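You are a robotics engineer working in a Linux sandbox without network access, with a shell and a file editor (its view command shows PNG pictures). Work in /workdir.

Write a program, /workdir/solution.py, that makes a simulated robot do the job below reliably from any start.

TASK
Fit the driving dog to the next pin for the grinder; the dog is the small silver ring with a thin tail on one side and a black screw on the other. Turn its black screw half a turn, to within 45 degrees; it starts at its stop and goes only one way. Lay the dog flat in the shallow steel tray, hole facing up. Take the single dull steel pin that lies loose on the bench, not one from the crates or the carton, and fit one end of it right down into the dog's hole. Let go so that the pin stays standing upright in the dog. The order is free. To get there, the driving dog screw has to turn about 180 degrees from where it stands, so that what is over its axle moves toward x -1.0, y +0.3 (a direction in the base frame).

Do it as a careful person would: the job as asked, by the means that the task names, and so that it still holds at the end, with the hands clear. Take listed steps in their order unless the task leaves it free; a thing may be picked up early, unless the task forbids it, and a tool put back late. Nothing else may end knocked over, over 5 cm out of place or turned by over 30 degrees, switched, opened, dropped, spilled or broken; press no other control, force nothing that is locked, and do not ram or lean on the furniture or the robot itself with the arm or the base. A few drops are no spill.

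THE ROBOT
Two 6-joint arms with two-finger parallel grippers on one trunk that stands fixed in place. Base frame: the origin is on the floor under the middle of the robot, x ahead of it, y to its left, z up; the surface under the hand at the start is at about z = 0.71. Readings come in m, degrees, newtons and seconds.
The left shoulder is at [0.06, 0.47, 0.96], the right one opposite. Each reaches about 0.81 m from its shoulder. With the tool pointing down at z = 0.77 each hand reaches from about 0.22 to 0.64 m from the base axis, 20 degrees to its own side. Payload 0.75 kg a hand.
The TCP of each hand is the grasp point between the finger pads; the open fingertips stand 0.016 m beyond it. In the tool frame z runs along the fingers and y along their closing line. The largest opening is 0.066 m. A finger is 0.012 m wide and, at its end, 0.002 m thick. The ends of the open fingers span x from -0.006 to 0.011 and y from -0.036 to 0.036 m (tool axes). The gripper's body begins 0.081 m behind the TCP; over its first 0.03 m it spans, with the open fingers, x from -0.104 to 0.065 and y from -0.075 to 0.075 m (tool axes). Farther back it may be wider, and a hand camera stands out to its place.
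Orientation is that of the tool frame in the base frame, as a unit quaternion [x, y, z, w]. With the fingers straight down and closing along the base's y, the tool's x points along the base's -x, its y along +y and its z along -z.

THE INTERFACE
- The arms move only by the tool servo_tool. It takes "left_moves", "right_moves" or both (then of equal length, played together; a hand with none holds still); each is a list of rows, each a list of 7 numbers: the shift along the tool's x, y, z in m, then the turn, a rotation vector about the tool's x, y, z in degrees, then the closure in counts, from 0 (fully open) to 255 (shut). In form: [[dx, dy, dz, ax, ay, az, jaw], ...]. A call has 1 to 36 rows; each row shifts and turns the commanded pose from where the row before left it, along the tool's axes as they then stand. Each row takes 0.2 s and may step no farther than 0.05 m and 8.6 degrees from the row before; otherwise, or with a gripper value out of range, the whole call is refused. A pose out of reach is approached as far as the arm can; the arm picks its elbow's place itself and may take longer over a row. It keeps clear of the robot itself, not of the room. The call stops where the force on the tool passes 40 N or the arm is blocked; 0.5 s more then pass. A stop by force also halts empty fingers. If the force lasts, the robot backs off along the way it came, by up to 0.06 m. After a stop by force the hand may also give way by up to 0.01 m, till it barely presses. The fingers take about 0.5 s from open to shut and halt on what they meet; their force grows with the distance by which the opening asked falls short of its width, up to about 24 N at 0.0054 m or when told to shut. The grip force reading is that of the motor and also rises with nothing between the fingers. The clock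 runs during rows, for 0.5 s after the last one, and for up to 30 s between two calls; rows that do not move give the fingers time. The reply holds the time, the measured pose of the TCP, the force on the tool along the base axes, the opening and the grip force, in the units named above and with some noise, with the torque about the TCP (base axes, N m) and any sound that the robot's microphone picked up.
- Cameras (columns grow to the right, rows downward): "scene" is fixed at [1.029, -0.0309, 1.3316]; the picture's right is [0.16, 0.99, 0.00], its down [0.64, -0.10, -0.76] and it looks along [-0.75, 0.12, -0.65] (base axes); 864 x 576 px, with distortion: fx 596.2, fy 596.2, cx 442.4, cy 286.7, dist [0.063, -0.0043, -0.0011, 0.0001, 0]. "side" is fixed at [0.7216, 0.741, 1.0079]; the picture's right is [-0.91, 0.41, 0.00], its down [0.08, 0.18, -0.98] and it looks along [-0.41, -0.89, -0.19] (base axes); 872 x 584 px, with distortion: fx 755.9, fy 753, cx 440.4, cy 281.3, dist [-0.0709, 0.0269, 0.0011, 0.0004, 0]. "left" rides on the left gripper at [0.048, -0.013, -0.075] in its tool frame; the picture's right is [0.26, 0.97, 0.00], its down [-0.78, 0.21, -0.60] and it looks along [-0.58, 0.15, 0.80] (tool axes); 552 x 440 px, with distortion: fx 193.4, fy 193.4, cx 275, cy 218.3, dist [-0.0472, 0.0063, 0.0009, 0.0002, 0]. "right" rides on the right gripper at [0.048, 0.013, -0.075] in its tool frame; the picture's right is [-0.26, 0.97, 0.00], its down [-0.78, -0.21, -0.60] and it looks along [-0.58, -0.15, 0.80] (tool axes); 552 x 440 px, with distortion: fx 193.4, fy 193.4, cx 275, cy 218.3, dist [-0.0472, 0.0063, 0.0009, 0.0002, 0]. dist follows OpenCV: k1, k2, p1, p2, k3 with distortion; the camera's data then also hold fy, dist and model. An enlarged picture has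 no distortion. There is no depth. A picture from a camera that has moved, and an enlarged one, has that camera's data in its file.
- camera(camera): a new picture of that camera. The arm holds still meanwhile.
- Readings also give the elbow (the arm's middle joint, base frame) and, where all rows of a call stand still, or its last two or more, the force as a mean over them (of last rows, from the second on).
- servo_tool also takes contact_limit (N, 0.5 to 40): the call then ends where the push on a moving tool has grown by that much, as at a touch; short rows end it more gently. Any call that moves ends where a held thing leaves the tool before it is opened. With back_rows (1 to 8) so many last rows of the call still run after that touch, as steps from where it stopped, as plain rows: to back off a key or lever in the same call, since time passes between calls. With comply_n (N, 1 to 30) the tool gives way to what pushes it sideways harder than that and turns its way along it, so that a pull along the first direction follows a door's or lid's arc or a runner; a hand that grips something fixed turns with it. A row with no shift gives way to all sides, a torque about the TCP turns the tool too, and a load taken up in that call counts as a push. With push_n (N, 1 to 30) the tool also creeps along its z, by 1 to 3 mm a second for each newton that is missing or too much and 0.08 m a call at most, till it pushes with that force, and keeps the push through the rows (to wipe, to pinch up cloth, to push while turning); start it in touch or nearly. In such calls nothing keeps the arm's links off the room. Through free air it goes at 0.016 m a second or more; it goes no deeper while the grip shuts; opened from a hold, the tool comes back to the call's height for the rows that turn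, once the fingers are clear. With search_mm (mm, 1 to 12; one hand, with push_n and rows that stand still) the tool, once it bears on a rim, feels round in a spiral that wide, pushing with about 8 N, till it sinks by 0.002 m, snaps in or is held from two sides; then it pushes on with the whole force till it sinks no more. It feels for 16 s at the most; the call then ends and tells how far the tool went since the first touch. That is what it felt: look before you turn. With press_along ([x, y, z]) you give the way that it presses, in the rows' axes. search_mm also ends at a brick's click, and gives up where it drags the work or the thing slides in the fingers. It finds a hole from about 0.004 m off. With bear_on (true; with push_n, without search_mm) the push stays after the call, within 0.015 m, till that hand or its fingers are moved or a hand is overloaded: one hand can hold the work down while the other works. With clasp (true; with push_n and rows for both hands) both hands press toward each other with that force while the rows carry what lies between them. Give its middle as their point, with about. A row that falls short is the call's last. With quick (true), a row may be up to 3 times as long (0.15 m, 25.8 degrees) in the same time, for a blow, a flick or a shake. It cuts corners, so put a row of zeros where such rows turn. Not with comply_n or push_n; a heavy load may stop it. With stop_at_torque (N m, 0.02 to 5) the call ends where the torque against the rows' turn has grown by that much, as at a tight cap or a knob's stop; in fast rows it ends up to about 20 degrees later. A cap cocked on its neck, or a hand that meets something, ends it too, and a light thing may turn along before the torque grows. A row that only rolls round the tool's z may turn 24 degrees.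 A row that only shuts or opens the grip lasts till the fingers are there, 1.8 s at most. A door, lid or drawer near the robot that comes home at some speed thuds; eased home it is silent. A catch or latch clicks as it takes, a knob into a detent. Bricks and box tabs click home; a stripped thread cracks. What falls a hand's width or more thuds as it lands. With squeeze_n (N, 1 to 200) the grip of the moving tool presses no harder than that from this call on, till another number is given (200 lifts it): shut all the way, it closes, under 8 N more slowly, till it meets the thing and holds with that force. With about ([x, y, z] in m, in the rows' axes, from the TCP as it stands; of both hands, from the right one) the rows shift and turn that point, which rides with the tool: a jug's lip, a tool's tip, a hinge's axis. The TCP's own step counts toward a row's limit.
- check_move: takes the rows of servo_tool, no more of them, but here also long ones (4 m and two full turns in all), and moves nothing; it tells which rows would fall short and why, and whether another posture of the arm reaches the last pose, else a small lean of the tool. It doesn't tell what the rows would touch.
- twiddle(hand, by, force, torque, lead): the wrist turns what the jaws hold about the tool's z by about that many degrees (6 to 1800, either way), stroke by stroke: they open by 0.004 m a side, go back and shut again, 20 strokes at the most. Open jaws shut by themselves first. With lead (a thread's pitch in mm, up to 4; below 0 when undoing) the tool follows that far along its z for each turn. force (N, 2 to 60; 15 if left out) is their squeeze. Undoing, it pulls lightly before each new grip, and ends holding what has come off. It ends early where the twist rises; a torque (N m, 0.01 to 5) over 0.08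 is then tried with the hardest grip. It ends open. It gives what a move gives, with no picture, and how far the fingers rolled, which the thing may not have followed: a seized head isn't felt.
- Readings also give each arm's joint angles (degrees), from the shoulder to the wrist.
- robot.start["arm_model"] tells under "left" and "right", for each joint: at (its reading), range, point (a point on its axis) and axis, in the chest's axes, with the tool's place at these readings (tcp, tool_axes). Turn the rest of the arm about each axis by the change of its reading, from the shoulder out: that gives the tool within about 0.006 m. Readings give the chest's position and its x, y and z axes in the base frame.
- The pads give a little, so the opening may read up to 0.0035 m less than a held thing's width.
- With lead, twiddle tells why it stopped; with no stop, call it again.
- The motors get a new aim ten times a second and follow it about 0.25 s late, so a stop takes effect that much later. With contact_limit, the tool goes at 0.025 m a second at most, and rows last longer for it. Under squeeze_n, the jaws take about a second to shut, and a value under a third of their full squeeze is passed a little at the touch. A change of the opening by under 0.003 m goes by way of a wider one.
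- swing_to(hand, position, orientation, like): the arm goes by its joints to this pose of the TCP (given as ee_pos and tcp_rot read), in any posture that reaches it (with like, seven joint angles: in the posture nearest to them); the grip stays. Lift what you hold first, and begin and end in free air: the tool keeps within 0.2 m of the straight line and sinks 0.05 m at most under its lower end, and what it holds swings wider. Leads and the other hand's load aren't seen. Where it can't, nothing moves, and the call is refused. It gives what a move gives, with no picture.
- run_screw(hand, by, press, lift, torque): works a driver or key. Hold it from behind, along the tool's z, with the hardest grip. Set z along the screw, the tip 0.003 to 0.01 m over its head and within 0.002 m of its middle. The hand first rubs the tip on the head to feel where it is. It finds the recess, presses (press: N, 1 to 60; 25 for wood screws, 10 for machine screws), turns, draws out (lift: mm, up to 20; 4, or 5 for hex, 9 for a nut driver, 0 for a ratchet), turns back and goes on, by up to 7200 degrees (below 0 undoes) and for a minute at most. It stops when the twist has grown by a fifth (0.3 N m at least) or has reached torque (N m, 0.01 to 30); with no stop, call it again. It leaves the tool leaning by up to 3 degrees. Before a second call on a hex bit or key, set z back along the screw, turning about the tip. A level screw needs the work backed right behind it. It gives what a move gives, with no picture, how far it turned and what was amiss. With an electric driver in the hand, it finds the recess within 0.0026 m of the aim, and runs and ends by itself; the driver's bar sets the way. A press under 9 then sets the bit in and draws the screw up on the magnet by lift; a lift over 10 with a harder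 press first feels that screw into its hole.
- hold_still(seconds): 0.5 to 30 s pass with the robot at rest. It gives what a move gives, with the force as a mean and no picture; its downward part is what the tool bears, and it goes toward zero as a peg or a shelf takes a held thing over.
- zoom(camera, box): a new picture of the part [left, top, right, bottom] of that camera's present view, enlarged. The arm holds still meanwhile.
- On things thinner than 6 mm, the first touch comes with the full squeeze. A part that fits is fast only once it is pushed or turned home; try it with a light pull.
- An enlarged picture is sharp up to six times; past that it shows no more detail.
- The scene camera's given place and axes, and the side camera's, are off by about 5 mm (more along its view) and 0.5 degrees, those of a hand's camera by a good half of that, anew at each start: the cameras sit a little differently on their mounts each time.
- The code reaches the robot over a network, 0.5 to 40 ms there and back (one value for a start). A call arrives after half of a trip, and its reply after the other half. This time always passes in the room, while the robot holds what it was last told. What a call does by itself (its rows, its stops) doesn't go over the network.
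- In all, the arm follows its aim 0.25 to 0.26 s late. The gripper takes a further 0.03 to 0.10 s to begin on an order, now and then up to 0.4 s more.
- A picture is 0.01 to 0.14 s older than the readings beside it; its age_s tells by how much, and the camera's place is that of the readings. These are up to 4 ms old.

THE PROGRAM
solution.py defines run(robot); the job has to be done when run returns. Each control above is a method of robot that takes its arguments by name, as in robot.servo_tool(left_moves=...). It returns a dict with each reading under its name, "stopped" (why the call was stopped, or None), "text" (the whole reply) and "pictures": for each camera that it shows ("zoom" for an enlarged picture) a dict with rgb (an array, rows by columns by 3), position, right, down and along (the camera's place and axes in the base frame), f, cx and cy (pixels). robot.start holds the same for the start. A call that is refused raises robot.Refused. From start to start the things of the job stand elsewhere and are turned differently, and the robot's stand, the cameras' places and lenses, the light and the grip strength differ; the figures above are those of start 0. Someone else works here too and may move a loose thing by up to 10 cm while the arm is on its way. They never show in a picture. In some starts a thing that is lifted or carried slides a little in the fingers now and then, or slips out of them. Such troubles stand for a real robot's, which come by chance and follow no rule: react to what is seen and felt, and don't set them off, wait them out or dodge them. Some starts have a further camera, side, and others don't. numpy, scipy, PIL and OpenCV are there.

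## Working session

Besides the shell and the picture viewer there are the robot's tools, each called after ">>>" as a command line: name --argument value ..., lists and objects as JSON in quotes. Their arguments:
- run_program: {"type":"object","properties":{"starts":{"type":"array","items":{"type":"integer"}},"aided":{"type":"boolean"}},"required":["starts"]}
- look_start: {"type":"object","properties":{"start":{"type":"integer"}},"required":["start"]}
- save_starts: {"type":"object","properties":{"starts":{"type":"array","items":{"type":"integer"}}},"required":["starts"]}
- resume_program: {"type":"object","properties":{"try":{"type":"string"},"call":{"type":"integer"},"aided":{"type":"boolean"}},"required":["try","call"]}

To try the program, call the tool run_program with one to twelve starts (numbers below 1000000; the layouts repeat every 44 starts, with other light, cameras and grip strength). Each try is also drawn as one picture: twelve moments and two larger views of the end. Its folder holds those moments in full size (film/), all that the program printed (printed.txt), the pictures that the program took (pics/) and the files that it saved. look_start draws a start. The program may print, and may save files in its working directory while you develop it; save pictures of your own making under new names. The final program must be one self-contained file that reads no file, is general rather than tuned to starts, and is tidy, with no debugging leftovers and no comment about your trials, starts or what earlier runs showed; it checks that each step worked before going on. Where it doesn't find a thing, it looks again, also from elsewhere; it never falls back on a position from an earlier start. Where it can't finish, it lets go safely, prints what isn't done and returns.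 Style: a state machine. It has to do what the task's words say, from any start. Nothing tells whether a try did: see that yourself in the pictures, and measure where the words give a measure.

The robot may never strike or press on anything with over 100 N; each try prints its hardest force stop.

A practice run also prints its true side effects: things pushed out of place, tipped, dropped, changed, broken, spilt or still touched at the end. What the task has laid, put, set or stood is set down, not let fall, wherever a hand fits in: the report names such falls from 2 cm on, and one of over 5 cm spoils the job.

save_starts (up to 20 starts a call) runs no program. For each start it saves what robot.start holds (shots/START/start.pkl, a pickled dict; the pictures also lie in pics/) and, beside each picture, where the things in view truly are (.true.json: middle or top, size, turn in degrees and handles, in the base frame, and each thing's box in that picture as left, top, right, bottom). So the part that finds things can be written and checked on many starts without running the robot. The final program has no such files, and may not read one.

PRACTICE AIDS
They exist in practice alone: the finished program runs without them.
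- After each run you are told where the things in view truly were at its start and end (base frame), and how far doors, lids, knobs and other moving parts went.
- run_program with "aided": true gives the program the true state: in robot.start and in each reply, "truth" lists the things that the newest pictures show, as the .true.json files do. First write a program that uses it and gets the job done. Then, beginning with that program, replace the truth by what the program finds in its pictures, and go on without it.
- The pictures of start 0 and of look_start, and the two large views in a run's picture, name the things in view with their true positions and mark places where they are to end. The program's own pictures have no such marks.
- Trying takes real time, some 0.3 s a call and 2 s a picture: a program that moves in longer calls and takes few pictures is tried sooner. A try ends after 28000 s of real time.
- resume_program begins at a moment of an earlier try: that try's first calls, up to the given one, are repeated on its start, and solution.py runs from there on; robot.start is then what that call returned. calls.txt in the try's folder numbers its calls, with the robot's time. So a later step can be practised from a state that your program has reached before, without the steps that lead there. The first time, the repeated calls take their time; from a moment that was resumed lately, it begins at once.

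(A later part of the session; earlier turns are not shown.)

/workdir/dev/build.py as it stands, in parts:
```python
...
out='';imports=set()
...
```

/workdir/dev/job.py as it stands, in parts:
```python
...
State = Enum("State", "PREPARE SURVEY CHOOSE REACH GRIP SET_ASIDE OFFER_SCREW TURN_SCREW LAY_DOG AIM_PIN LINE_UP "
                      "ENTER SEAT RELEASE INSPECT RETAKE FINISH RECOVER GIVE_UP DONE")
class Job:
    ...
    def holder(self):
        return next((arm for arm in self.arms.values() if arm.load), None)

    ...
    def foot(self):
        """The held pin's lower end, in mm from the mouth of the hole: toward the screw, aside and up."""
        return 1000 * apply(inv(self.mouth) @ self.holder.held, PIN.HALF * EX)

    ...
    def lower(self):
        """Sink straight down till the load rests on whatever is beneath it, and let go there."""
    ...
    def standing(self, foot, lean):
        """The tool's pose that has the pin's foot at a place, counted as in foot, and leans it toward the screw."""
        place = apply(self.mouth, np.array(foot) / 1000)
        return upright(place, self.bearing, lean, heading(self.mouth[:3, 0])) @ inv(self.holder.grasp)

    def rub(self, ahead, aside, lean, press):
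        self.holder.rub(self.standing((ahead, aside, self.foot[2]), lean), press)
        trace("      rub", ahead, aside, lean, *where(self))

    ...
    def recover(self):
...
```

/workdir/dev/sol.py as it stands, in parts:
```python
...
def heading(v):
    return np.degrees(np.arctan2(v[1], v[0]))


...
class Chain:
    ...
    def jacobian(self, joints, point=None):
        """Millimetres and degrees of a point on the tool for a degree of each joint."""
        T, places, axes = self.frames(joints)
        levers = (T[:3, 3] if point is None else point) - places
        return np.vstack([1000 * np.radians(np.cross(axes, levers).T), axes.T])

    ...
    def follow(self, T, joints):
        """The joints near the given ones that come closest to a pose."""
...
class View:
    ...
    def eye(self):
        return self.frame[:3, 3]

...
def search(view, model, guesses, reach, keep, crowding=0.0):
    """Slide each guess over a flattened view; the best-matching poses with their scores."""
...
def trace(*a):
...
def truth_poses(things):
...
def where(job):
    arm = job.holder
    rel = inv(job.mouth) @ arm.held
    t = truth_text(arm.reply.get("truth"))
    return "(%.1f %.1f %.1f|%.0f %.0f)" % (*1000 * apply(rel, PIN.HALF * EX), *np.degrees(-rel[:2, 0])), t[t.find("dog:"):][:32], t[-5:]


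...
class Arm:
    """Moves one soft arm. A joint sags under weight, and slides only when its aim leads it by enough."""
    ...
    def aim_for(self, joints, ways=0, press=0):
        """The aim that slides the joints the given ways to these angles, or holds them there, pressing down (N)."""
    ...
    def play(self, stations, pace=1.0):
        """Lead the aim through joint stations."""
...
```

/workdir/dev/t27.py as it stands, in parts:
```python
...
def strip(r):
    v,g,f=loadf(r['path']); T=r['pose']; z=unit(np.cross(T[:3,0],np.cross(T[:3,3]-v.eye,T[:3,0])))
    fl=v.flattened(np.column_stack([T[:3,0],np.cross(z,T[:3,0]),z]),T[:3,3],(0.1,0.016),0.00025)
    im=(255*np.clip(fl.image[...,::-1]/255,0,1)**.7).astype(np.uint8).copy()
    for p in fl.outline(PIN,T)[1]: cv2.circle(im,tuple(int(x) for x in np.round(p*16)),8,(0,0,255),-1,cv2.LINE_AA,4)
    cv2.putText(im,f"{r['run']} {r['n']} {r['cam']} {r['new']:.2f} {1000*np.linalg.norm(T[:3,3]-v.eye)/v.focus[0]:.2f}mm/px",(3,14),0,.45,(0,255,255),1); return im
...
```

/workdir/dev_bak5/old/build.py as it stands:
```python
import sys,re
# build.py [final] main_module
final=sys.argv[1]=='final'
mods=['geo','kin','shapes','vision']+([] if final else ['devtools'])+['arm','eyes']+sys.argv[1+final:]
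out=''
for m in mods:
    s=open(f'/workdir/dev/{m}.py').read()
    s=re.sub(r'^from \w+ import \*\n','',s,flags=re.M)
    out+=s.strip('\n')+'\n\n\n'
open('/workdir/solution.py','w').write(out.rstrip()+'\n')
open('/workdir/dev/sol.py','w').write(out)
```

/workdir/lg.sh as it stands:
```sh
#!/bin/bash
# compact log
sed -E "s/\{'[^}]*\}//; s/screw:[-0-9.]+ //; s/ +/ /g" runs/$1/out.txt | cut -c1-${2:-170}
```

```bash
cd /workdir/dev; cat build.py; cat exp10.py; ls ../runs/054_start137/ck | tr '\n' ' '
```

```text
"""build.py [final] [stop=STATE] [ck=FILE] [exp=MODULE]"""
import sys,re,base64,zlib,ast
final='final' in sys.argv
opt=dict(a.split('=') for a in sys.argv[1:] if '=' in a)
mods=['geo','kin','shapes','vision']+([] if final else ['devtools'])+['arm','eyes','plan','job']+([opt['exp']] if 'exp' in opt else [])
out='';imports=set()
for m in mods:
    s=open(f'/workdir/dev/{m}.py').read()
    s=re.sub(r'^from \w+ import \*\n','',s,flags=re.M)
    if final:
        imports|=set(re.findall(r'^(?:from|import) .*$',s,flags=re.M))
        s=re.sub(r'^(?:from|import) .*\n','',s,flags=re.M)
        s=re.sub(r'^ *(trace|show|report|record)\(.*\n','',s,flags=re.M)
        s=re.sub(r'^.*# dev\n','',s,flags=re.M)
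    out+=s.strip('\n')+'\n\n\n'
if final:
    froms={}
    for i in sorted(imports):
        if i.startswith('from'):
            imports.remove(i); froms.setdefault(i.split()[1],[]).append(i.split(' import ')[1])
    imports|={f'from {k} import '+', '.join(v) for k,v in froms.items()}
    third=sorted((i for i in imports if re.search('cv2|numpy|scipy',i)),key=lambda i:(i[0]=='f',i))
    std=sorted(imports-set(third),key=lambda i:(i[0]=='f',i))
    out=open('/workdir/dev/head.txt').read()+'\n'+'\n'.join(std)+'\n\n'+'\n'.join(third)+'\n\n'+out
    ast.parse(out)
else:
    open('/workdir/dev/sol.py','w').write(out)
    out+='def run(robot):\n    _dev.update(robot=_Counted(robot), stop=%r)\n'%opt.get('stop')
    if 'ck' in opt:
        out+='    import base64, zlib\n    job, state = _restore(zlib.decompress(base64.b64decode(%r)))\n'%base64.b64encode(zlib.compress(open(opt['ck'],'rb').read()))
    else:
        out+='    job, state = Job(_dev["robot"]), State.PREPARE\n'
    out+='    with suppress(StopIteration):\n        '+('experiment(job, state)' if 'exp' in opt else 'job.state = state; job.run()')+'\n'
open('/workdir/solution.py','w').write(out.rstrip()+'\n')
from job import *
def experiment(job, state):
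    arm = job.holder
    arm.jaw = 131
    r = arm.robot.servo_tool(**{arm.side + "_moves": [[0, 0, 0, 0, 0, 0, arm.jaw]]})
    print(r[arm.side + "_opening"], r[arm.side + "_grasp_force"], truth_text(r.get("truth"))[:70])
    try:
        job.offer_screw()
    except Setback as e:
        print(e)
    print(arm.opening, arm.reply[arm.side + "_grasp_force"], truth_text(arm.reply.get("truth"))[:70])
0000_PREPARE.pkl 0002_SURVEY.pkl 0008_CHOOSE.pkl 0008_REACH.pkl 0013_GRIP.pkl 0021_CHOOSE.pkl 0021_OFFER_SCREW.pkl 0024_TURN_SCREW.pkl 0053_CHOOSE.pkl 0053_LAY_DOG.pkl 0070_CHOOSE.pkl 0070_REACH.pkl 0073_GRIP.pkl 0081_AIM_PIN.pkl 0081_CHOOSE.pkl 0090_LINE_UP.pkl 0097_ENTER.pkl 0106_SEAT.pkl 0116_RECOVER.pkl 0117_AIM_PIN.pkl 0117_CHOOSE.pkl 0117_SURVEY.pkl 0127_LINE_UP.pkl 0133_ENTER.pkl 0141_SEAT.pkl 0151_RECOVER.pkl 0152_AIM_PIN.pkl 0152_CHOOSE.pkl 0152_SURVEY.pkl 0162_LINE_UP.pkl 0168_ENTER.pkl 0173_SEAT.pkl 0183_RECOVER.pkl 0184_AIM_PIN.pkl 0184_CHOOSE.pkl 0184_SURVEY.pkl 0194_LINE_UP.pkl 0200_ENTER.pkl 0213_SEAT.pkl 0214_RECOVER.pkl 0215_AIM_PIN.pkl 0215_CHOOSE.pkl 0215_SURVEY.pkl 0225_LINE_UP.pkl 0231_ENTER.pkl 0239_SEAT.pkl 0249_RECOVER.pkl 0250_AIM_PIN.pkl 0250_CHOOSE.pkl 0250_SURVEY.pkl 0260_LINE_UP.pkl 0266_ENTER.pkl 0276_SEAT.pkl 0289_RELEASE.pkl 0292_INSPECT.pkl 0295_FINISH.pkl 
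```

```bash
cd /workdir/dev; cat > exp11.py <<'E'
from job import *
def experiment(job, state):
    for ahead in (-1, -2, -3, -4, -4):
        job.rub(ahead, 0, 0, 2.5)
        t = truth_poses(job.holder.reply.get("truth"))
        print(ahead, where(job)[0])
E
python3 build.py ck=/workdir/runs/054_start137/ck/0116_RECOVER.pkl exp=exp11
```

```text
(no output)
```

>>> resume_program --try "054_start137" --call 116

```text
start 137: the program ran to its end; ended at 288 s after 5 calls; force stops 0; side effects: blank is still touched; picture: runs/055_start137/film.png
truly, at the start (base frame, m): driving dog screw middle [0.287, 0.026, 0.717], turned to 0.0 degrees (shut 0.0, open 450.0); driving dog middle [0.282, -0.018, 0.717], turned 84.0 degrees; steel tray top [0.569, -0.139, 0.713], turned -141.0 degrees; unground steel pin middle [0.344, -0.149, 0.716], turned -120.0 degrees; driving dog bore top [0.284, -0.002, 0.71], turned 64.0 degrees; steel tray middle [0.569, -0.139, 0.722], turned -141.0 degrees; tool drawer middle [0.415, -0.2, 0.607], slid to 0.0 (shut 0.0, open 0.3); supplies drawer middle [0.415, 0.3, 0.607], slid to 0.0 (shut 0.0, open 0.3)
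truly, at the end (base frame, m): driving dog screw middle [0.547, -0.134, 0.721], turned to 179.9 degrees (shut 0.0, open 450.0); driving dog middle [0.544, -0.179, 0.721], turned 86.0 degrees; steel tray top [0.569, -0.139, 0.713], turned -141.0 degrees; unground steel pin middle [0.544, -0.164, 0.799], turned 3.0 degrees; driving dog bore top [0.545, -0.163, 0.714], turned 66.0 degrees; steel tray middle [0.569, -0.139, 0.722], turned -141.0 degrees; tool drawer middle [0.415, -0.2, 0.607], slid to 0.0 (shut 0.0, open 0.3); rubber stamp middle [0.75, -0.12, 0.749], turned 90.0 degrees; index card middle [0.74, -0.26, 0.711], turned -90.0 degrees; red reject bin middle [0.63, -0.49, 0.772], turned -90.0 degrees; paint brush middle [0.86, -0.23, 0.718], turned -92.0 degrees; ink pad middle [0.82, -0.42, 0.718], turned 180.0 degrees; comparator plunger middle [0.861, 0.08, 0.879], slid to -0.0 (shut 0.0, open 0.005); supplies drawer middle [0.415, 0.3, 0.607], slid to 0.0 (shut 0.0, open 0.3)
truly, parts that move: driving dog screw turns from 0 (shut) to 450 (open) degrees: 0 at the start, 0 to 179.9 on the way, 179.9 at the end; tool drawer slides from 0 (shut) to 300 (open) mm: 0 at the start, 0 to 0 on the way, 0 at the end; supplies drawer slides from 0 (shut) to 300 (open) mm: 0 at the start, 0 to 0 on the way, 0 at the end; comparator plunger slides from 0 (shut) to 5 (open) mm: -0 at the start, -0 to -0 on the way, -0 at the end; comparator arm turns from 0 (shut) to 100 (open) degrees: 100 at the start, 100 to 100 on the way, 100 at the end
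-1 (-1.2 -0.3 -3.4|-0 0)
-2 (-2.3 -0.7 -3.4|-0 -0)
-3 (-3.6 0.3 -3.2|-0 0)
-4 (-3.9 0.4 -3.1|-0 0)
-4 (-4.0 0.5 -3.3|-0 0)
```

```bash
cd /workdir/dev; cat > exp11.py <<'E'
from job import *
def experiment(job, state):
    arm = job.holder
    trace("trim", arm.trim, "lead", arm.lead, "bearing", job.bearing, heading(job.mouth[:3, 0]))
    J = arm.chain.jacobian(arm.joints, job.mouth[:3, 3])[:3]
    trace(job.mouth[:3, :3].T @ J)
    for lean in (11, 8, 5):
        q0 = arm.joints.copy()
        goal = arm.chain.follow(job.standing((0, 0, job.foot[2]), lean), arm.joints)
        sliding = arm.aim_for(goal, np.clip((goal - arm.joints) / 0.08, -1, 1), 2.5)
        sinking = arm.aim_for(goal, np.eye(6)[1], 2.5)
        trace("lean", lean, "goal", goal - q0, where(job)[0])
        for name, aims in (("slide", [sliding] * 2), ("sink", [sinking] * 3), ("slack", [arm.aim_for(goal)])):
            arm.play(aims, 0.35)
            trace(name, "aim", aims[0] - q0, "got", arm.joints - q0, where(job)[0], arm.reply["right_wrist_force"])
E
python3 build.py ck=/workdir/runs/054_start137/ck/0106_SEAT.pkl exp=exp11
```

```text
(no output)
```

>>> resume_program --try "054_start137" --call 106

```text
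start 137: the program ran to its end; ended at 259 s after 9 calls; force stops 0; side effects: blank is still touched; picture: runs/056_start137/film.png
truly, at the start (base frame, m): driving dog screw middle [0.287, 0.026, 0.717], turned to 0.0 degrees (shut 0.0, open 450.0); driving dog middle [0.282, -0.018, 0.717], turned 84.0 degrees; steel tray top [0.569, -0.139, 0.713], turned -141.0 degrees; unground steel pin middle [0.344, -0.149, 0.716], turned -120.0 degrees; driving dog bore top [0.284, -0.002, 0.71], turned 64.0 degrees; steel tray middle [0.569, -0.139, 0.722], turned -141.0 degrees; tool drawer middle [0.415, -0.2, 0.607], slid to 0.0 (shut 0.0, open 0.3); supplies drawer middle [0.415, 0.3, 0.607], slid to 0.0 (shut 0.0, open 0.3)
truly, at the end (base frame, m): driving dog screw middle [0.548, -0.131, 0.721], turned to 179.9 degrees (shut 0.0, open 450.0); driving dog middle [0.544, -0.176, 0.721], turned 85.0 degrees; steel tray top [0.569, -0.139, 0.713], turned -141.0 degrees; unground steel pin middle [0.545, -0.153, 0.794], turned -88.0 degrees; driving dog bore top [0.545, -0.159, 0.714], turned 65.0 degrees; steel tray middle [0.569, -0.139, 0.722], turned -141.0 degrees; tool drawer middle [0.415, -0.2, 0.607], slid to 0.0 (shut 0.0, open 0.3); rubber stamp middle [0.75, -0.12, 0.749], turned 90.0 degrees; index card middle [0.74, -0.26, 0.711], turned -90.0 degrees; paint brush middle [0.86, -0.23, 0.718], turned -92.0 degrees; red reject bin middle [0.63, -0.49, 0.772], turned -90.0 degrees; ink pad middle [0.82, -0.42, 0.718], turned 180.0 degrees; comparator plunger middle [0.861, 0.08, 0.879], slid to -0.0 (shut 0.0, open 0.005); supplies drawer middle [0.415, 0.3, 0.607], slid to 0.0 (shut 0.0, open 0.3)
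truly, parts that move: driving dog screw turns from 0 (shut) to 450 (open) degrees: 0 at the start, 0 to 179.9 on the way, 179.9 at the end; tool drawer slides from 0 (shut) to 300 (open) mm: 0 at the start, 0 to 0 on the way, 0 at the end; supplies drawer slides from 0 (shut) to 300 (open) mm: 0 at the start, 0 to 0 on the way, 0 at the end; comparator plunger slides from 0 (shut) to 5 (open) mm: -0 at the start, -0 to -0 on the way, -0 at the end; comparator arm turns from 0 (shut) to 100 (open) degrees: 100 at the start, 100 to 100 on the way, 100 at the end
```

```bash
cd /workdir; ./lg.sh 056_start137 200
```

```text
trim [-0. 0.24 0.01 0.07 -0.17 0.01] lead [0.14 0.37 0.38 0.24 0.37 0.17] bearing 32.86797888152346 84.33437938538265
[[ 7.86 -2.72 -4.71 -2. -1.13 0.88]
 [ 6.24 3.03 5.24 -1.06 1.96 0.73]
 [ 0. -10.02 -5.59 -0.25 -3.48 -0.23]]
lean 11 goal [-0.54 0.81 0.66 -1.75 -3.48 3.51] (-1.4 -0.6 -4.0|14 -0)
slide aim [-0.68 0.72 0.97 -1.93 -3.95 3.68] got [-0.75 1.04 0.76 -2.31 -3.82 3.6 ] (-1.1 0.0 -5.6|11 0) [4.5, 5.3, 5.3]
sink aim [-0.54 0.72 0.59 -1.69 -3.58 3.52] got [-0.76 1.04 0.78 -2.31 -3.82 3.6 ] (-1.3 0.1 -5.7|11 0) [0.8, -0.1, 5.7]
slack aim [-0.54 -0.78 0.4 -1.7 -3.87 3.52] got [-0.73 1.02 0.8 -2.11 -3.82 3.6 ] (-1.5 0.0 -5.6|11 0) [1.0, 2.1, -4.9]
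lean 8 goal [-0.57 0.82 0.32 -1.46 -2.9 3.23] (-1.5 0.0 -5.6|11 0)
slide aim [-0.71 0.74 0.64 -1.63 -3.38 3.41] got [-0.84 1.03 0.25 -1.99 -2.89 3.1 ] (-1.3 -0.7 -7.2|8 0) [6.8, 4.6, 4.3]
sink aim [-0.57 0.74 0.25 -1.39 -3. 3.24] got [-0.74 1.05 0.26 -1.49 -2.88 3.2 ] (-1.6 -0.6 -7.5|8 -0) [-1.2, -2.2, 4.6]
slack aim [-0.57 -0.76 0.07 -1.4 -3.29 3.24] got [-0.74 1.01 0.28 -1.49 -2.89 3.2 ] (-1.6 -0.7 -7.2|8 -0) [3.7, 1.3, -4.9]
lean 5 goal [-0.57 0.97 0.36 -1.53 -3.27 3.13] (-1.6 -0.7 -7.2|8 -0)
slide aim [-0.72 0.88 0.68 -1.71 -3.74 3.3 ] got [-0.47 1. 0.33 -1.38 -3. 2.9 ] (-0.0 0.6 -8.3|5 -0) [3.5, 5.2, 5.5]
sink aim [-0.58 0.88 0.3 -1.47 -3.37 3.14] got [-0.47 1.01 0.33 -1.41 -3. 2.9 ] (-0.1 0.7 -8.5|5 -0) [-2.8, -2.3, 5.6]
slack aim [-0.58 -0.62 0.11 -1.47 -3.66 3.14] got [-0.59 0.97 0.34 -1.7 -2.91 3. ] (-0.3 0.5 -8.5|5 -0) [0.6, 1.1, -4.3]
```

```bash
cd /workdir/dev; cat > exp11.py <<'E'
from job import *
def rub_b(self, T, press):
    goal = self.chain.follow(T, self.joints)
    ways = np.clip((goal - self.joints) / 0.08, -1, 1)
    braced, sliding = (self.aim_for(joints, ways, press) for joints in (self.joints, goal))
    sinking = self.aim_for(goal, np.eye(6)[1], press)
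    self.play([braced] * 2 + [sliding] * 3 + [sinking] * 4 + [self.aim_for(goal)], 0.2)
def experiment(job, state):
    rub_a = Arm.rub
    for k in range(10):
        Arm.rub = (rub_b, rub_b, rub_a)[k % 3]
        trace("VARIANT", "BBA"[k % 3])
        state = State.AIM_PIN
        try:
            while state in (State.AIM_PIN, State.LINE_UP, State.ENTER, State.SEAT, State.CHOOSE):
                trace("==", state.name)
                state = getattr(job, state.name.lower())()
            trace("RESULT", state.name)
        except Setback as e:
            trace("RESULT", e)
        job.recover()
E
cat > ../seq.py <<'E'
import glob,re,sys
for f in sorted(glob.glob(f'/workdir/runs/{sys.argv[1]}/out.txt')):
    s=''
    for l in open(f):
        m=re.search(r'rub (\S+) (\S+) (\S+) \((\S+) (\S+) (\S+)\|',l)
        if m: s+=f' {-float(m[6]):.0f}'.replace('-0','0')
        elif l.startswith('== SEAT'): s+=' |'
        elif l.startswith('== ENTER'): s+=' E'
        elif l.startswith('VARIANT'): s+='\n  '+l.split()[1]
        elif l.startswith('RESULT'): s+=' '+l[7:20].strip()
    print(f.split('/')[-2],s)
E
python3 build.py ck=/workdir/runs/054_start137/ck/0081_AIM_PIN.pkl exp=exp11
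```

```text
(no output)
```

>>> resume_program --try "054_start137" --call 81

```text
start 137: the program ran to its end; ended at 1183 s after 371 calls; force stops 0; side effects: blank is still touched; picture: runs/057_start137/film.png
truly, at the start (base frame, m): driving dog screw middle [0.287, 0.026, 0.717], turned to 0.0 degrees (shut 0.0, open 450.0); driving dog middle [0.282, -0.018, 0.717], turned 84.0 degrees; steel tray top [0.569, -0.139, 0.713], turned -141.0 degrees; unground steel pin middle [0.344, -0.149, 0.716], turned -120.0 degrees; driving dog bore top [0.284, -0.002, 0.71], turned 64.0 degrees; steel tray middle [0.569, -0.139, 0.722], turned -141.0 degrees; tool drawer middle [0.415, -0.2, 0.607], slid to 0.0 (shut 0.0, open 0.3); supplies drawer middle [0.415, 0.3, 0.607], slid to 0.0 (shut 0.0, open 0.3)
truly, at the end (base frame, m): driving dog screw middle [0.547, -0.133, 0.721], turned to 179.9 degrees (shut 0.0, open 450.0); driving dog middle [0.538, -0.177, 0.721], turned 78.0 degrees; steel tray top [0.569, -0.139, 0.713], turned -141.0 degrees; unground steel pin middle [0.541, -0.161, 0.824], turned -175.0 degrees; driving dog bore top [0.541, -0.161, 0.714], turned 58.0 degrees; steel tray middle [0.569, -0.139, 0.722], turned -141.0 degrees; rubber stamp middle [0.75, -0.12, 0.749], turned 90.0 degrees; tool drawer middle [0.415, -0.2, 0.607], slid to 0.0 (shut 0.0, open 0.3); index card middle [0.74, -0.26, 0.711], turned -90.0 degrees; red reject bin middle [0.63, -0.49, 0.772], turned -90.0 degrees; paint brush middle [0.86, -0.23, 0.718], turned -92.0 degrees; ink pad middle [0.82, -0.42, 0.718], turned 180.0 degrees; comparator plunger middle [0.861, 0.08, 0.879], slid to -0.0 (shut 0.0, open 0.005); supplies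 drawer middle [0.415, 0.3, 0.607], slid to 0.0 (shut 0.0, open 0.3)
truly, parts that move: driving dog screw turns from 0 (shut) to 450 (open) degrees: 0 at the start, 0 to 179.9 on the way, 179.9 at the end; tool drawer slides from 0 (shut) to 300 (open) mm: 0 at the start, 0 to 0 on the way, 0 at the end; supplies drawer slides from 0 (shut) to 300 (open) mm: 0 at the start, 0 to 0 on the way, 0 at the end; comparator plunger slides from 0 (shut) to 5 (open) mm: -0 at the start, -0 to -0 on the way, -0 at the end; comparator arm turns from 0 (shut) to 100 (open) degrees: 100 at the start, 100 to 100 on the way, 100 at the end
```

```bash
cd /workdir; python3 seq.py "057_*"; ls runs/051_start113/ck runs/052_start132/ck runs/052_start128/ck runs/050_start103/ck | grep AIM
```

```text
057_start137 
  B E 0 1 2 3 3 2 2 2 3 | 5 7 9 10 12 12 RELEASE
  B E 0 0 2 3 4 | 5 8 10 12 13 14 RELEASE
  A E 0 0 1 2 2 3 3 3 5 | 2 3 4 4 4 11 7 13 14 14 RELEASE
  B E 1 1 4 | 6 8 10 13 14 14 RELEASE
  B E 0 1 4 | 6 8 10 13 14 14 RELEASE
  A E 0 0 1 4 | -1 the pin has n
  B E 0 1 2 2 2 3 3 3 5 | 6 9 10 12 13 14 RELEASE
  B E 0 0 0 1 2 2 2 4 | 4 5 6 6 6 6 9 12 13 13 RELEASE
  A E 0 1 2 2 3 3 3 3 3 | 6 3 7 12 12 12 RELEASE
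  B E -1 1 1 3 5 | 5 8 9 10 13 14 14 14 RELEASE
0100_AIM_PIN.pkl
0109_AIM_PIN.pkl
0146_AIM_PIN.pkl
0104_AIM_PIN.pkl
0082_AIM_PIN.pkl
0121_AIM_PIN.pkl
```

```bash
cd /workdir/dev; cat arm.py
```

```text
from vision import *

# --------------------------------------------------------------------------- arms

WIDEST = 0.066


class Setback(Exception):
    """A step did not work out; the state machine takes stock and goes on from what it finds."""


class Arm:
    """Moves one soft arm. A joint sags under weight, and slides only when its aim leads it by enough."""

    LEAD = np.array([0.16, 0.38, 0.38, 0.2, 0.23, 0.12])
    LEARNING = np.array([0.1, 0.3, 0.15, 0.1, 0.12, 0.05])
    HULL = np.vstack([corners((-0.03, 0.03), np.linspace(-0.078, 0.078, 5), (-0.072, -0.1)),
                      corners([0.065], (-0.028, 0.028), (-0.068, -0.1)),
                      corners((-0.07, -0.106), (-0.027, 0.027), [-0.082]),
                      corners([-0.125], (-0.027, 0.027), (-0.11, -0.14))])

    def __init__(self, robot, side):
        self.robot, self.side = robot, side
        self.chain = Chain(robot.start["arm_model"][side], np.array(robot.start["chest position"]))
        self.trim, self.lead = np.array([0.03, 0.12, 0, 0, 0, 0]), self.LEAD
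        self.jaw = 0
        self.partner = self.aim = self.load = self.grasp = None
        self.read(robot.start)
        self.mount = inv(self.pose) @ View.of(robot.start["pictures"][side]).frame

    @property
    def pose(self):
        return self.chain.forward(self.joints)

    @property
    def held(self):
        return self.pose @ self.grasp

    def as_read(self, joints):
        return self.chain.forward(joints - self.chain.bias)

    def grips(self, width):
        return -0.004 < self.opening - width < 0.003

    def body(self, poses, opening, laden=False):
        """Points on fingers, hand and forearm for each tool pose, and the margin that each needs."""
        parts = [(Fingers(opening).skin(), 0.003), (self.HULL, 0.014), (np.outer((-0.13, -0.165, -0.2), EZ), 0.055)]
        if laden and self.load:
            parts.append((apply(self.grasp, self.load.core), 0.009))
        hand = apply_each(poses, np.vstack([points for points, _ in parts]).astype(np.float32))
        wrist = hand[..., -1:, :]
        forearm = wrist + np.arange(0.05, 0.26, 0.05)[:, None] * unit(self.chain.shoulder + 0.08 * EZ - wrist)
        margins = [margin for points, margin in parts for _ in points] + [0.045] * forearm.shape[-2]
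        return np.concatenate([hand, forearm.astype(np.float32)], -2), np.array(margins, np.float32)

    def boxes(self):
        """The room that hand and forearm now take up."""
        T, places, _ = self.chain.frames(self.joints)
        half = self.opening / 2 + 0.02
        hand = [Solid.box((-0.02, 0.02), (-half, half), (-0.07, 0.016)),
                Solid.box((-0.03, 0.065), (-0.078, 0.078), (-0.11, -0.068)),
                Solid.box((-0.125, 0), (-0.027, 0.027), (-0.14, -0.08)),
                Solid.box((-0.05, 0.05), (-0.05, 0.05), (-0.25, -0.1))]
        forearm = Solid.box((0, self.chain.fore), (-0.05, 0.05), (-0.05, 0.05))
        return [box.moved(T) for box in hand] + [forearm.moved(pose(places[2]) @ swing(EX, places[4] - places[2]))]

    def read(self, reply):
        joints = np.array(reply[self.side + "_joint angles"], float)[Chain.MOVING]
        J = self.chain.jacobian(joints)[:3]
        finer = 1000 * (reply[self.side + "_ee_pos"] - self.as_read(joints)[:3, 3])
        self.joints = joints + J.T @ np.linalg.solve(J @ J.T + np.eye(3), finer)
        self.opening = reply[self.side + "_opening"]
        self.reply = reply  # dev

    def call(self, control, **arguments):
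        reply = control(**arguments)
        self.read(reply)
        self.partner.read(reply)
        if reply["stopped"]:
            self.aim = None
            raise Setback(f"the {self.side} arm was stopped: {reply['stopped']}")
        for arm in (self, self.partner):
            if arm.load and arm.opening < 0.002:
                raise Setback(f"the {arm.load.name} has left the {arm.side} hand")

    def anchor(self):
        """Rows only add to the commanded pose, so give it a known value."""
        aim, self.aim = self.aim_for(self.joints), None
        T = self.as_read(aim)
        self.call(self.robot.swing_to, hand=self.side, position=T[:3, 3].tolist(),
                  orientation=Rotation.from_matrix(T[:3, :3]).as_quat().tolist(), like=np.insert(aim, 2, 0).tolist())
        if abs(aim - self.joints).max() > 20:
            raise Setback(f"the {self.side} arm has changed its posture")
        self.aim = aim

    def aim_for(self, joints, ways=0, press=0):
        """The aim that slides the joints the given ways to these angles, or holds them there, pressing down (N)."""
        T, places, axes = self.chain.frames(joints)
        masses = (places[2], apply(T, (-0.01, 0, -0.1)), T[:3, 3])
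        elbow, hand, tip = (-np.cross(axes, mass - places)[:, 2] for mass in masses)
        weight = (self.load.WEIGHT if self.load else 0) - press
        sag = elbow * (0, 1.7, 0, 0, 0, 0) + hand * (0, 2.5, 0.8, 4, 0.8, 0) + weight * tip * (0, 0.3, 0.25, 1, 0.6, 0)
        return joints + self.trim - sag + ways * (self.lead + sag * (0, 0.5, 0, 0, 0, 0))

    def play(self, stations, pace=1.0):
        """Lead the aim through joint stations."""
        if self.aim is None:
            self.anchor()
        rows, aim, last = [], self.aim, self.as_read(self.aim)
        for station in stations:
            change = station - aim
            sweep = np.array([gap(self.as_read(aim + s * change), self.as_read(aim + (s + 0.2) * change))
                              for s in (0, 0.4, 0.8)]).max(axis=0) * 5
            count = int(max(sweep[0] / 0.03, sweep[1] / 6.5, abs(change).max() / 8) / pace) + 1
            for s in np.arange(1, count + 1) / count:
                here = self.as_read(aim + s * change)
                step, last = inv(last) @ here, here
                rows.append([float(v) for v in (*step[:3, 3], *rotvec(step))] + [self.jaw])
            aim = station
        self.aim = None
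        for first in range(0, len(rows), 36):
            self.call(self.robot.servo_tool, **{self.side + "_moves": rows[first:first + 36]})
        self.aim = aim

    def land(self, stations, pace=1.0, free=True):
        """Go through joint stations, leading each joint by its friction, and rest at the last with slack joints."""
        ways = np.clip(np.diff(np.vstack([self.joints, *stations]), axis=0) / 0.08, -1, 1)
        aims = [self.aim_for(station, way) for station, way in zip(stations, ways)]
        began = self.joints  # dev
        self.play(aims + [aims[-1]] * 2 + [self.aim_for(stations[-1])], pace)
        _move(self, began, stations, ways, aims, free)  # dev
        if free:
            lesson = self.LEARNING * np.clip(stations[-1] - self.joints, -0.5, 0.5)
            self.trim += lesson
            self.lead = np.clip(self.lead + lesson * ways[-1], 0.3 * self.LEAD, 2 * self.LEAD)

    def line(self, T, free=True):
        """Move straight to a pose. Only a move through free air tells how the joints need trimming."""
        start, joints, stations = self.pose, self.joints, []
        distance, degrees = gap(start, T)
        count = int(max(distance / 0.012, degrees / 4)) + 1
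        for s in np.r_[[0.25] * int(distance > 0.004), 1:count + 1] / count:
            joints = self.chain.follow(blend(start, T, s), joints)
            stations.append(joints)
        if self.chain.room(np.array(stations)).min() < min(-0.5, self.chain.room(self.joints) - 0.1):
            raise Setback(f"the {self.side} arm can't reach")
        self.land(stations, 0.6, free)

    def settle(self, T, within=0.001, tries=4):
        for _ in range(tries):
            self.line(T)
            if gap(self.pose, T)[0] < within:
                break

    def rub(self, T, press):
        """Slide to a nearby pose while pressing down, and let the shoulder follow whatever gives way beneath."""
        goal = self.chain.follow(T, self.joints)
        sliding = self.aim_for(goal, np.clip((goal - self.joints) / 0.08, -1, 1), press)
        sinking = self.aim_for(goal, np.eye(6)[1], press)
        self.play([sliding] * 3 + [sinking] * 4 + [self.aim_for(goal)], 0.35)

    def set_opening(self, width):
        self.jaw = int(np.clip(round(255 * (1 - width / WIDEST)), 0, 255))
        self.play([self.aim_for(self.joints) if self.aim is None else self.aim] * 3)

    def withdraw(self, distance):
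        """Let go, back off along the fingers and open wide."""
        self.load = None
        self.set_opening(self.opening + 0.016)
        self.line(backed(self.pose, distance))
        self.set_opening(WIDEST)
```

```bash
cd /workdir/dev; cat job.py; cat exp11.py
```

```text
from plan import *
from collections import Counter
from contextlib import suppress
from enum import Enum

# --------------------------------------------------------------------------- the job

State = Enum("State", "PREPARE SURVEY CHOOSE REACH GRIP SET_ASIDE OFFER_SCREW TURN_SCREW LAY_DOG AIM_PIN LINE_UP "
                      "ENTER SEAT RELEASE INSPECT RETAKE FINISH RECOVER GIVE_UP DONE")


class Job:
    """The state machine. Each state is the method of its name and returns the next state."""

    HALF_TURN = 180
    PARK = np.array([10., 5, 85, 0, 85, 0])
    MOST_SETBACKS, MOST_VISITS = 7, 50

    def __init__(self, robot):
        self.arms = {side: Arm(robot, side) for side in ("left", "right")}
        self.arms["left"].partner, self.arms["right"].partner = self.arms["right"], self.arms["left"]
        self.world = World(self.arms, View.of(robot.start["pictures"]["scene"]))
        self.eyes = Eyes(robot, self.arms, self.world)
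        self.planner = Planner(self.arms, self.world)
        self.troubles = (Setback, robot.Refused, LookupError, ValueError)
        self.state = State.PREPARE
        self.turned, self.set_down, self.releases, self.pin_stands = 0.0, set(), [], False
        self.pick = self.bearing = self.mouth = None

    def run(self):
        visits, setbacks = Counter(), Counter()
        while (state := self.state) is not State.DONE:
            visits[state] += 1
            if visits[state] > self.MOST_VISITS or max(setbacks.values(), default=0) > self.MOST_SETBACKS:
                state = State.GIVE_UP
            report(self, state)
            try:
                self.state = getattr(self, state.name.lower())()
            except self.troubles as trouble:
                print(f"{state.name}: {trouble}")
                trace("SETBACK", state.name, trouble, _blame(trouble))
                setbacks[state] += 1
                self.planner.variety = 2 * (setbacks[state] - 1)
                self.state = State.RECOVER

    # What is known

    @property
    def holder(self):
        return next((arm for arm in self.arms.values() if arm.load), None)

    @property
    def screw_turned(self):
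        return self.turned > self.HALF_TURN - 15

    @property
    def dog_laid(self):
        dog = self.world.resting.get(DOG)
        return DOG in self.set_down and dog is not None and self.world.in_tray(apply(dog, DOG.core), 0.004)

    @property
    def pin_released(self):
        return PIN in self.world.resting and angle(self.world.resting[PIN][:3, 0], -EZ) < 45

    @property
    def wanted(self):
        return PIN if self.screw_turned and self.dog_laid else DOG

    @property
    def missing(self):
        return [model for model in (TRAY, DOG, PIN) if model not in [*self.world.resting, *self.eyes.loads]]

    @property
    def foot(self):
        """The held pin's lower end, in mm from the mouth of the hole: toward the screw, aside and up."""
        return 1000 * apply(inv(self.mouth) @ self.holder.held, PIN.HALF * EX)

    # Shared steps

    def travel(self, arm, joints):
        if abs(joints - arm.joints).max() > 2:
            arm.anchor()
            arm.land(self.planner.route(arm, joints), 0.7 if arm.load else 1.0)
            trace("   travel", arm.side, joints, "miss", arm.joints - joints)
        if abs(joints - arm.joints).max() > 20:
            raise Setback(f"the {arm.side} arm did not arrive")

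    def park(self, *arms):
        for arm in arms:
            if not arm.load:
                self.travel(arm, self.PARK)

    def watch(self, arm, target, elevation):
        """Bring an empty hand's camera to bear on a point, if that can be done."""
        viewpoint = None if arm.load else self.planner.viewpoint(arm, target, elevation)
        if viewpoint:
            self.travel(arm, viewpoint.joints)
        return bool(viewpoint)

    def lookouts(self):
        """The cameras to search with: first as they stand, then with the arms out of the way, then from close by."""
        yield from ("scene", "left", "right")
        self.park(*self.arms.values())
        yield "scene"
        for x, y in ((0.4, 0.1), (0.55, 0.25), (0.6, -0.05), (0.32, 0.3)):
            for arm in self.arms.values():
                self.park(arm.partner)
                if self.watch(arm, np.array([x, y * np.sign(arm.chain.shoulder[1]), self.world.bench]), 65):
                    yield arm.side

    def confirm(self, model, *cameras):
        if not any(self.eyes.look(camera, model) for camera in cameras):
            self.world.forget(model)
            raise Setback(f"the {model.name} doesn't show where it was")

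    def look_closer(self, model):
        place = self.world.resting[model][:3, 3]
        arm = min(self.arms.values(), key=lambda arm: np.linalg.norm(arm.chain.shoulder - place))
        self.park(arm.partner)
        self.watch(arm, place, 65)
        self.confirm(model, arm.side)

    def seize(self):
        arm, model = self.pick.arm, self.pick.model
        arm.set_opening(0)
        del self.world.resting[model]
        if not arm.grips(self.pick.width):
            raise Setback(f"the fingers shut to {arm.opening:.4f} m, which isn't the {model.name}'s width")
        arm.load = model
        self.set_down.discard(model)

    def check_load(self, arm):
        """See how the load now sits in the fingers."""
        fit = self.eyes.examine(arm.side, arm.load, arm.held, 3, 3)
        if fit:
            arm.grasp = squared(arm.load, inv(arm.pose) @ fit.pose)

    def put_down(self, arm, place):
        model = arm.load
        self.check_load(arm)
        arm.settle(raised(place, 0.01) @ inv(arm.grasp), 0.0015)
        self.check_load(arm)
        for depth in (0.002, 0.005, 0.008, 0.011):
            arm.line(raised(place, -depth) @ inv(arm.grasp), free=False)
            trace("   put", offset(place, arm.held))
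            if (arm.held - place)[2, 3] > 0.0025 - depth:
                break
        self.set_down.add(model)
        self.world.assume(model, self.world.lying(model, arm.held), 4)
        arm.withdraw(0.08)
        self.confirm(model, arm.side, "scene")

    def lower(self):
        """Sink straight down till the load rests on whatever is beneath it, and let go there."""
        arm = self.holder
        start = arm.pose
        for depth in np.arange(0.004, start[2, 3] - self.world.bench + 0.01, 0.004):
            arm.line(raised(start, -depth), free=False)
            if (arm.pose - start)[2, 3] > 0.004 - depth:
                break
        arm.withdraw(0.05)

    def standing(self, foot, lean):
        """The tool's pose that has the pin's foot at a place, counted as in foot, and leans it toward the screw."""
        place = apply(self.mouth, np.array(foot) / 1000)
        return upright(place, self.bearing, lean, heading(self.mouth[:3, 0])) @ inv(self.holder.grasp)

    def rub(self, ahead, aside, lean, press):
        self.holder.rub(self.standing((ahead, aside, self.foot[2]), lean), press)
        trace("      rub", ahead, aside, lean, *where(self))

    def regauge(self, doubt, end=PIN.HALF):
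        """Correct by sight where the hole is in the holding arm's reckoning, and how the pin stands in its fingers."""
        arm, astray = self.holder, pose(self.world.hole - self.mouth[:3, 3])
        gauged = self.eyes.gauge(astray @ arm.held, end, doubt)
        if gauged is None:
            raise Setback("no camera shows the pin and the dog together")
        shift = apply(arm.held, PIN.HALF * EX) - apply(gauged, PIN.HALF * EX)
        self.mouth[:3, 3] = self.world.hole + shift
        arm.grasp = inv(arm.pose) @ pose(shift) @ gauged

    # States

    def prepare(self):
        unplaced = [arm for arm in self.arms.values() if not self.eyes.fit_mount(arm)]
        self.park(*unplaced)
        if not all([self.eyes.fit_mount(arm) for arm in unplaced]):
            raise Setback("a hand's camera doesn't show its fingertips; its given place has to do")
        return State.SURVEY

    def survey(self):
        if not self.missing:
            return State.CHOOSE
        for camera in self.lookouts():
            self.eyes.find(camera, self.missing)
            if not self.missing:
                for arm in self.arms.values():
                    if arm.aim is None:
                        self.eyes.look(arm.side, TRAY)
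                return State.CHOOSE
        raise Setback("not found: " + ", ".join(model.name for model in self.missing))

    def choose(self):
        if not self.holder:
            return State.REACH
        if self.holder.load is not self.wanted or not self.pick.working:
            return State.SET_ASIDE
        if self.wanted is PIN:
            return State.AIM_PIN
        return State.LAY_DOG if self.screw_turned else State.OFFER_SCREW

    def reach(self):
        model = self.wanted
        pick = self.planner.pick(model)
        if not pick:
            self.look_closer(model)
            pick = self.planner.pick(model)
        if not pick:
            self.world.forget(model)
            raise Setback(f"no hand can take the {model.name} where it lies")
        self.pick = pick
        trace("   pick", pick.arm.side, pick.model.name, pick.working, round(pick.cost, 1), pick.joints, pick.grip[:3, 2], 1000 * pick.grip[:3, 3])
        self.park(pick.arm.partner)
        self.travel(pick.arm, pick.joints)
        self.confirm(model, pick.arm.side)
        return State.GRIP

    def grip(self):
        arm, model = self.pick.arm, self.pick.model
        planned = self.world.resting[model] @ self.pick.grip
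        cost, joints = self.planner.picking(arm, model, self.pick.width, planned[None])
        if np.isinf(cost[0]) or abs(joints[0] - arm.joints).max() > 40:
            return State.REACH
        arm.set_opening(self.pick.width + SPARE)
        arm.settle(approach(planned)[1], 0.002)
        self.confirm(model, arm.side)
        lying = self.world.resting[model]
        if gap(lying @ self.pick.grip, planned)[0] > 0.005:
            return State.GRIP
        arm.settle(lying @ self.pick.grip, tries=3)
        trace("   at", offset(arm.pose, lying @ self.pick.grip))
        self.seize()
        self.world.vacated.append((model, lying))
        arm.grasp = squared(model, inv(arm.pose) @ lying)
        arm.line(raised(arm.pose, LIFT))
        self.check_load(arm)
        return State.CHOOSE

    def set_aside(self):
        arm = self.holder
        onward = self.planner.onward(arm.load) if arm.load is self.wanted and not self.missing else [0, 0]
        spot = self.planner.put(arm, *self.planner.spots(arm.load, onward))
        if not spot:
            raise Setback(f"no place to put the {arm.load.name} down")
        self.park(arm.partner)
        self.travel(arm, spot[1])
        self.put_down(arm, spot[0])
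        return State.CHOOSE

    def offer_screw(self):
        meeting = self.planner.meeting(self.holder, self.HALF_TURN - self.turned)
        if not meeting:
            return State.SET_ASIDE
        self.park(self.holder.partner)
        self.travel(self.holder, meeting.joints)
        self.check_load(self.holder)
        trace("   meeting", 1000 * self.holder.held[:3, 3], self.holder.held[:3, 0])
        return State.TURN_SCREW

    def turn_screw(self):
        holder, turner = self.holder, self.holder.partner
        dog, degrees = holder.held, self.HALF_TURN - self.turned
        cost, joints, rolls = self.planner.turning(turner, dog[None], degrees)
        best = cheapest(cost[0], joints[0])
        if not best:
            raise Setback("the free hand can't reach the screw")
        roll = rolls[best.index]
        self.travel(turner, best.joints)
        for scatter, stance, opening in (((18, 3), on_screw(roll + 90, 0.02), WIDEST),
                                         ((3, 1.5), on_screw(roll, 0.02), 0.035),
                                         ((2, 0.2), on_screw(roll), 0.035),
                                         ((1, 0.2), on_screw(roll), 0)):
            fit = self.eyes.examine(turner.side, DOG, dog, *scatter)
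            if fit:
                dog = fit.pose
            elif turner.opening > 0.05:
                self.pick = self.pick._replace(working=False)
                raise Setback("the free hand's camera doesn't show the screw")
            turner.settle(dog @ stance, 0.0015 if opening else 0.0007)
            turner.set_opening(opening)
        if not turner.grips(2 * DOG.HEAD):
            raise Setback("the fingers missed the screw's head")
        for share in (0.25, 0.5, 0.75, 1):
            before = inv(holder.pose) @ turner.pose
            try:
                turner.line(dog @ on_screw(roll + share * degrees), free=False)
            finally:
                if holder.grips(self.pick.width):
                    self.turned += rotvec(inv(before) @ inv(holder.pose) @ turner.pose)[2]
            trace("   turned", round(self.turned, 1), turner.opening, holder.opening, truth_text(turner.reply.get("truth")))
            if not turner.grips(2 * DOG.HEAD):
                raise Setback("the fingers came off the screw's head")
        turner.withdraw(0.05)
        return State.CHOOSE

    def lay_dog(self):
        arm = self.holder
        self.park(arm.partner)
        self.check_load(arm)
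        berth = self.planner.put(arm, *self.planner.berths())
        if not berth:
            return State.SET_ASIDE
        within_tray = inv(self.world.resting[TRAY]) @ berth[0]
        trace("   berth", 1000 * within_tray[:3, 3], heading(within_tray[:3, 0]))
        self.travel(arm, berth[1])
        self.confirm(TRAY, arm.side, "scene")
        berth = self.planner.put(arm, (self.world.resting[TRAY] @ within_tray)[None], 0)
        if not berth or abs(berth[1] - arm.joints).max() > 20:
            return State.LAY_DOG
        arm.line(raised(berth[0], 0.03) @ inv(arm.grasp))
        self.put_down(arm, berth[0])
        return State.CHOOSE

    def aim_pin(self):
        arm, hole, screw = self.holder, self.world.hole, self.world.screw
        cost, joints, ways = self.planner.inserting(arm, hole[None], arm.grasp[None], screw)
        best = cheapest(cost[0, :, 0], joints[0, :, 0])
        if not best:
            return State.SET_ASIDE
        self.park(arm.partner)
        self.travel(arm, best.joints)
        self.watch(arm.partner, hole, 38)
        self.confirm(TRAY, arm.partner.side, "scene", arm.side)
        if not any([self.eyes.look(camera, DOG) for camera in (arm.partner.side, "scene", arm.side)]):
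            self.confirm(DOG, arm.partner.side)
        moved = np.linalg.norm(self.world.hole - hole) > 0.015 or abs(wrap(self.world.screw - screw)) > 15
        if moved or not self.dog_laid:
            return State.CHOOSE
        self.check_load(arm)
        self.bearing, self.mouth = ways[best.index][0], flat(*self.world.hole, ways[best.index][1])
        return State.LINE_UP

    def line_up(self):
        self.holder.settle(self.standing((0, 0, 26), LEAN), 0.003)
        self.regauge((8, 8, 6))
        for _ in range(3):
            self.holder.settle(self.standing((-3, 0, 13), LEAN), 0.002)
            self.regauge((2, 2, 0.7))
            if np.linalg.norm(self.foot - (-3, 0, 13)) < 4:
                return State.ENTER
        raise Setback("the pin doesn't come over the hole")

    def enter(self):
        """Dip the low edge of the leaning pin into the hole, and rub on till the hole has centred it."""
        self.holder.settle(self.standing((-3, 0, 4), LEAN))
        trace("      hover", *where(self))
        self.holder.line(self.standing((-3, 0, 0.5), LEAN), free=False)
        for ahead, aside in ((-2.5, 0), (-1.5, 0), (-0.5, 0), (0.5, 0),
                             (-0.5, 1), (-0.5, -1), (1.5, 0), (-0.5, 2), (-0.5, -2)):
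            self.rub(ahead, aside, LEAN, 1.5)
            if ahead > -1 and self.foot[2] < -3.5:
                break
        return State.SEAT

    def seat(self):
        """Right the pin as it sinks. The lean keeps its foot away from the screw's tip, which stands into the hole."""
        for lean in (11, 8, 5, 3, 1, 0, -1.5, 0, 1.5, 0):
            before = self.foot[2]
            self.rub(0, 0, lean, 2.5)
            if self.foot[2] > -1.5 or (lean == 0 and before - 0.7 < self.foot[2] < -12):
                break
        if self.foot[2] < -9:
            self.regauge((5, 5, 5), -PIN.HALF)
        if self.foot[2] > -9 or np.linalg.norm(self.foot[:2]) > 8:
            raise Setback("the pin has not gone down the hole")
        return State.RELEASE

    def release(self):
        self.releases.append(self.holder.pose)
        self.world.assume(PIN, upright(self.world.hole - 2 * DOG.REST * EZ, self.bearing), 0)
        self.holder.withdraw(0.05)
        return State.INSPECT

    def inspect(self):
        seated = self.world.resting[PIN]
        gauged = self.eyes.gauge(seated, -PIN.HALF, (5, 5, 5))
        if gauged is None:
            self.world.forget(PIN)
            raise Setback("the pin doesn't show standing in the dog")
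        trace("   stands", offset(seated, gauged))
        self.pin_stands = (gauged - seated)[2, 3] < 0.0035
        if self.pin_stands:
            return State.FINISH
        return State.RETAKE if len(self.releases) < 3 else State.GIVE_UP

    def retake(self):
        self.pick.arm.settle(self.releases[-1])
        self.seize()
        return State.SEAT

    def finish(self):
        self.park(self.pick.arm.partner, self.pick.arm)
        print(f"Done: the screw is turned by {self.turned:.0f} degrees and the pin stands in the dog, in the tray.")
        return State.DONE

    def recover(self):
        for arm in self.arms.values():
            if arm.load and arm.opening < 0.002:
                arm.load = None
        for arm in self.arms.values():
            if not arm.load and arm.jaw:
                arm.withdraw(0.04)
        if arm := self.holder:
            lowest = apply(arm.held, arm.load.core)[:, 2].min() - self.world.bench
            if lowest < 0.03:
                arm.line(raised(arm.pose, LIFT - lowest), free=False)
        if self.pin_stands:
            return State.FINISH
        return State.INSPECT if self.pin_released else State.SURVEY

    def give_up(self):
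        for let_go in (self.set_aside, self.set_aside, self.lower):
            with suppress(*self.troubles):
                self.recover()
            with suppress(*self.troubles):
                if self.holder:
                    let_go()
        for arm in self.arms.values():
            with suppress(*self.troubles):
                if arm.jaw:
                    arm.withdraw(0.04)
                self.park(arm)
        left = {"turning the screw": self.screw_turned, "laying the dog in the tray": self.dog_laid,
                "standing the pin in the dog": self.pin_stands}
        print("Stopped. Not done:", ", ".join(step for step, done in left.items() if not done) or "parking the arms")
        return State.DONE


def run(robot):
    Job(robot).run()
from job import *
def rub_b(self, T, press):
    goal = self.chain.follow(T, self.joints)
    ways = np.clip((goal - self.joints) / 0.08, -1, 1)
    braced, sliding = (self.aim_for(joints, ways, press) for joints in (self.joints, goal))
    sinking = self.aim_for(goal, np.eye(6)[1], press)
    self.play([braced] * 2 + [sliding] * 3 + [sinking] * 4 + [self.aim_for(goal)], 0.2)
def experiment(job, state):
    rub_a = Arm.rub
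    for k in range(10):
        Arm.rub = (rub_b, rub_b, rub_a)[k % 3]
        trace("VARIANT", "BBA"[k % 3])
        state = State.AIM_PIN
        try:
            while state in (State.AIM_PIN, State.LINE_UP, State.ENTER, State.SEAT, State.CHOOSE):
                trace("==", state.name)
                state = getattr(job, state.name.lower())()
            trace("RESULT", state.name)
        except Setback as e:
            trace("RESULT", e)
        job.recover()
```

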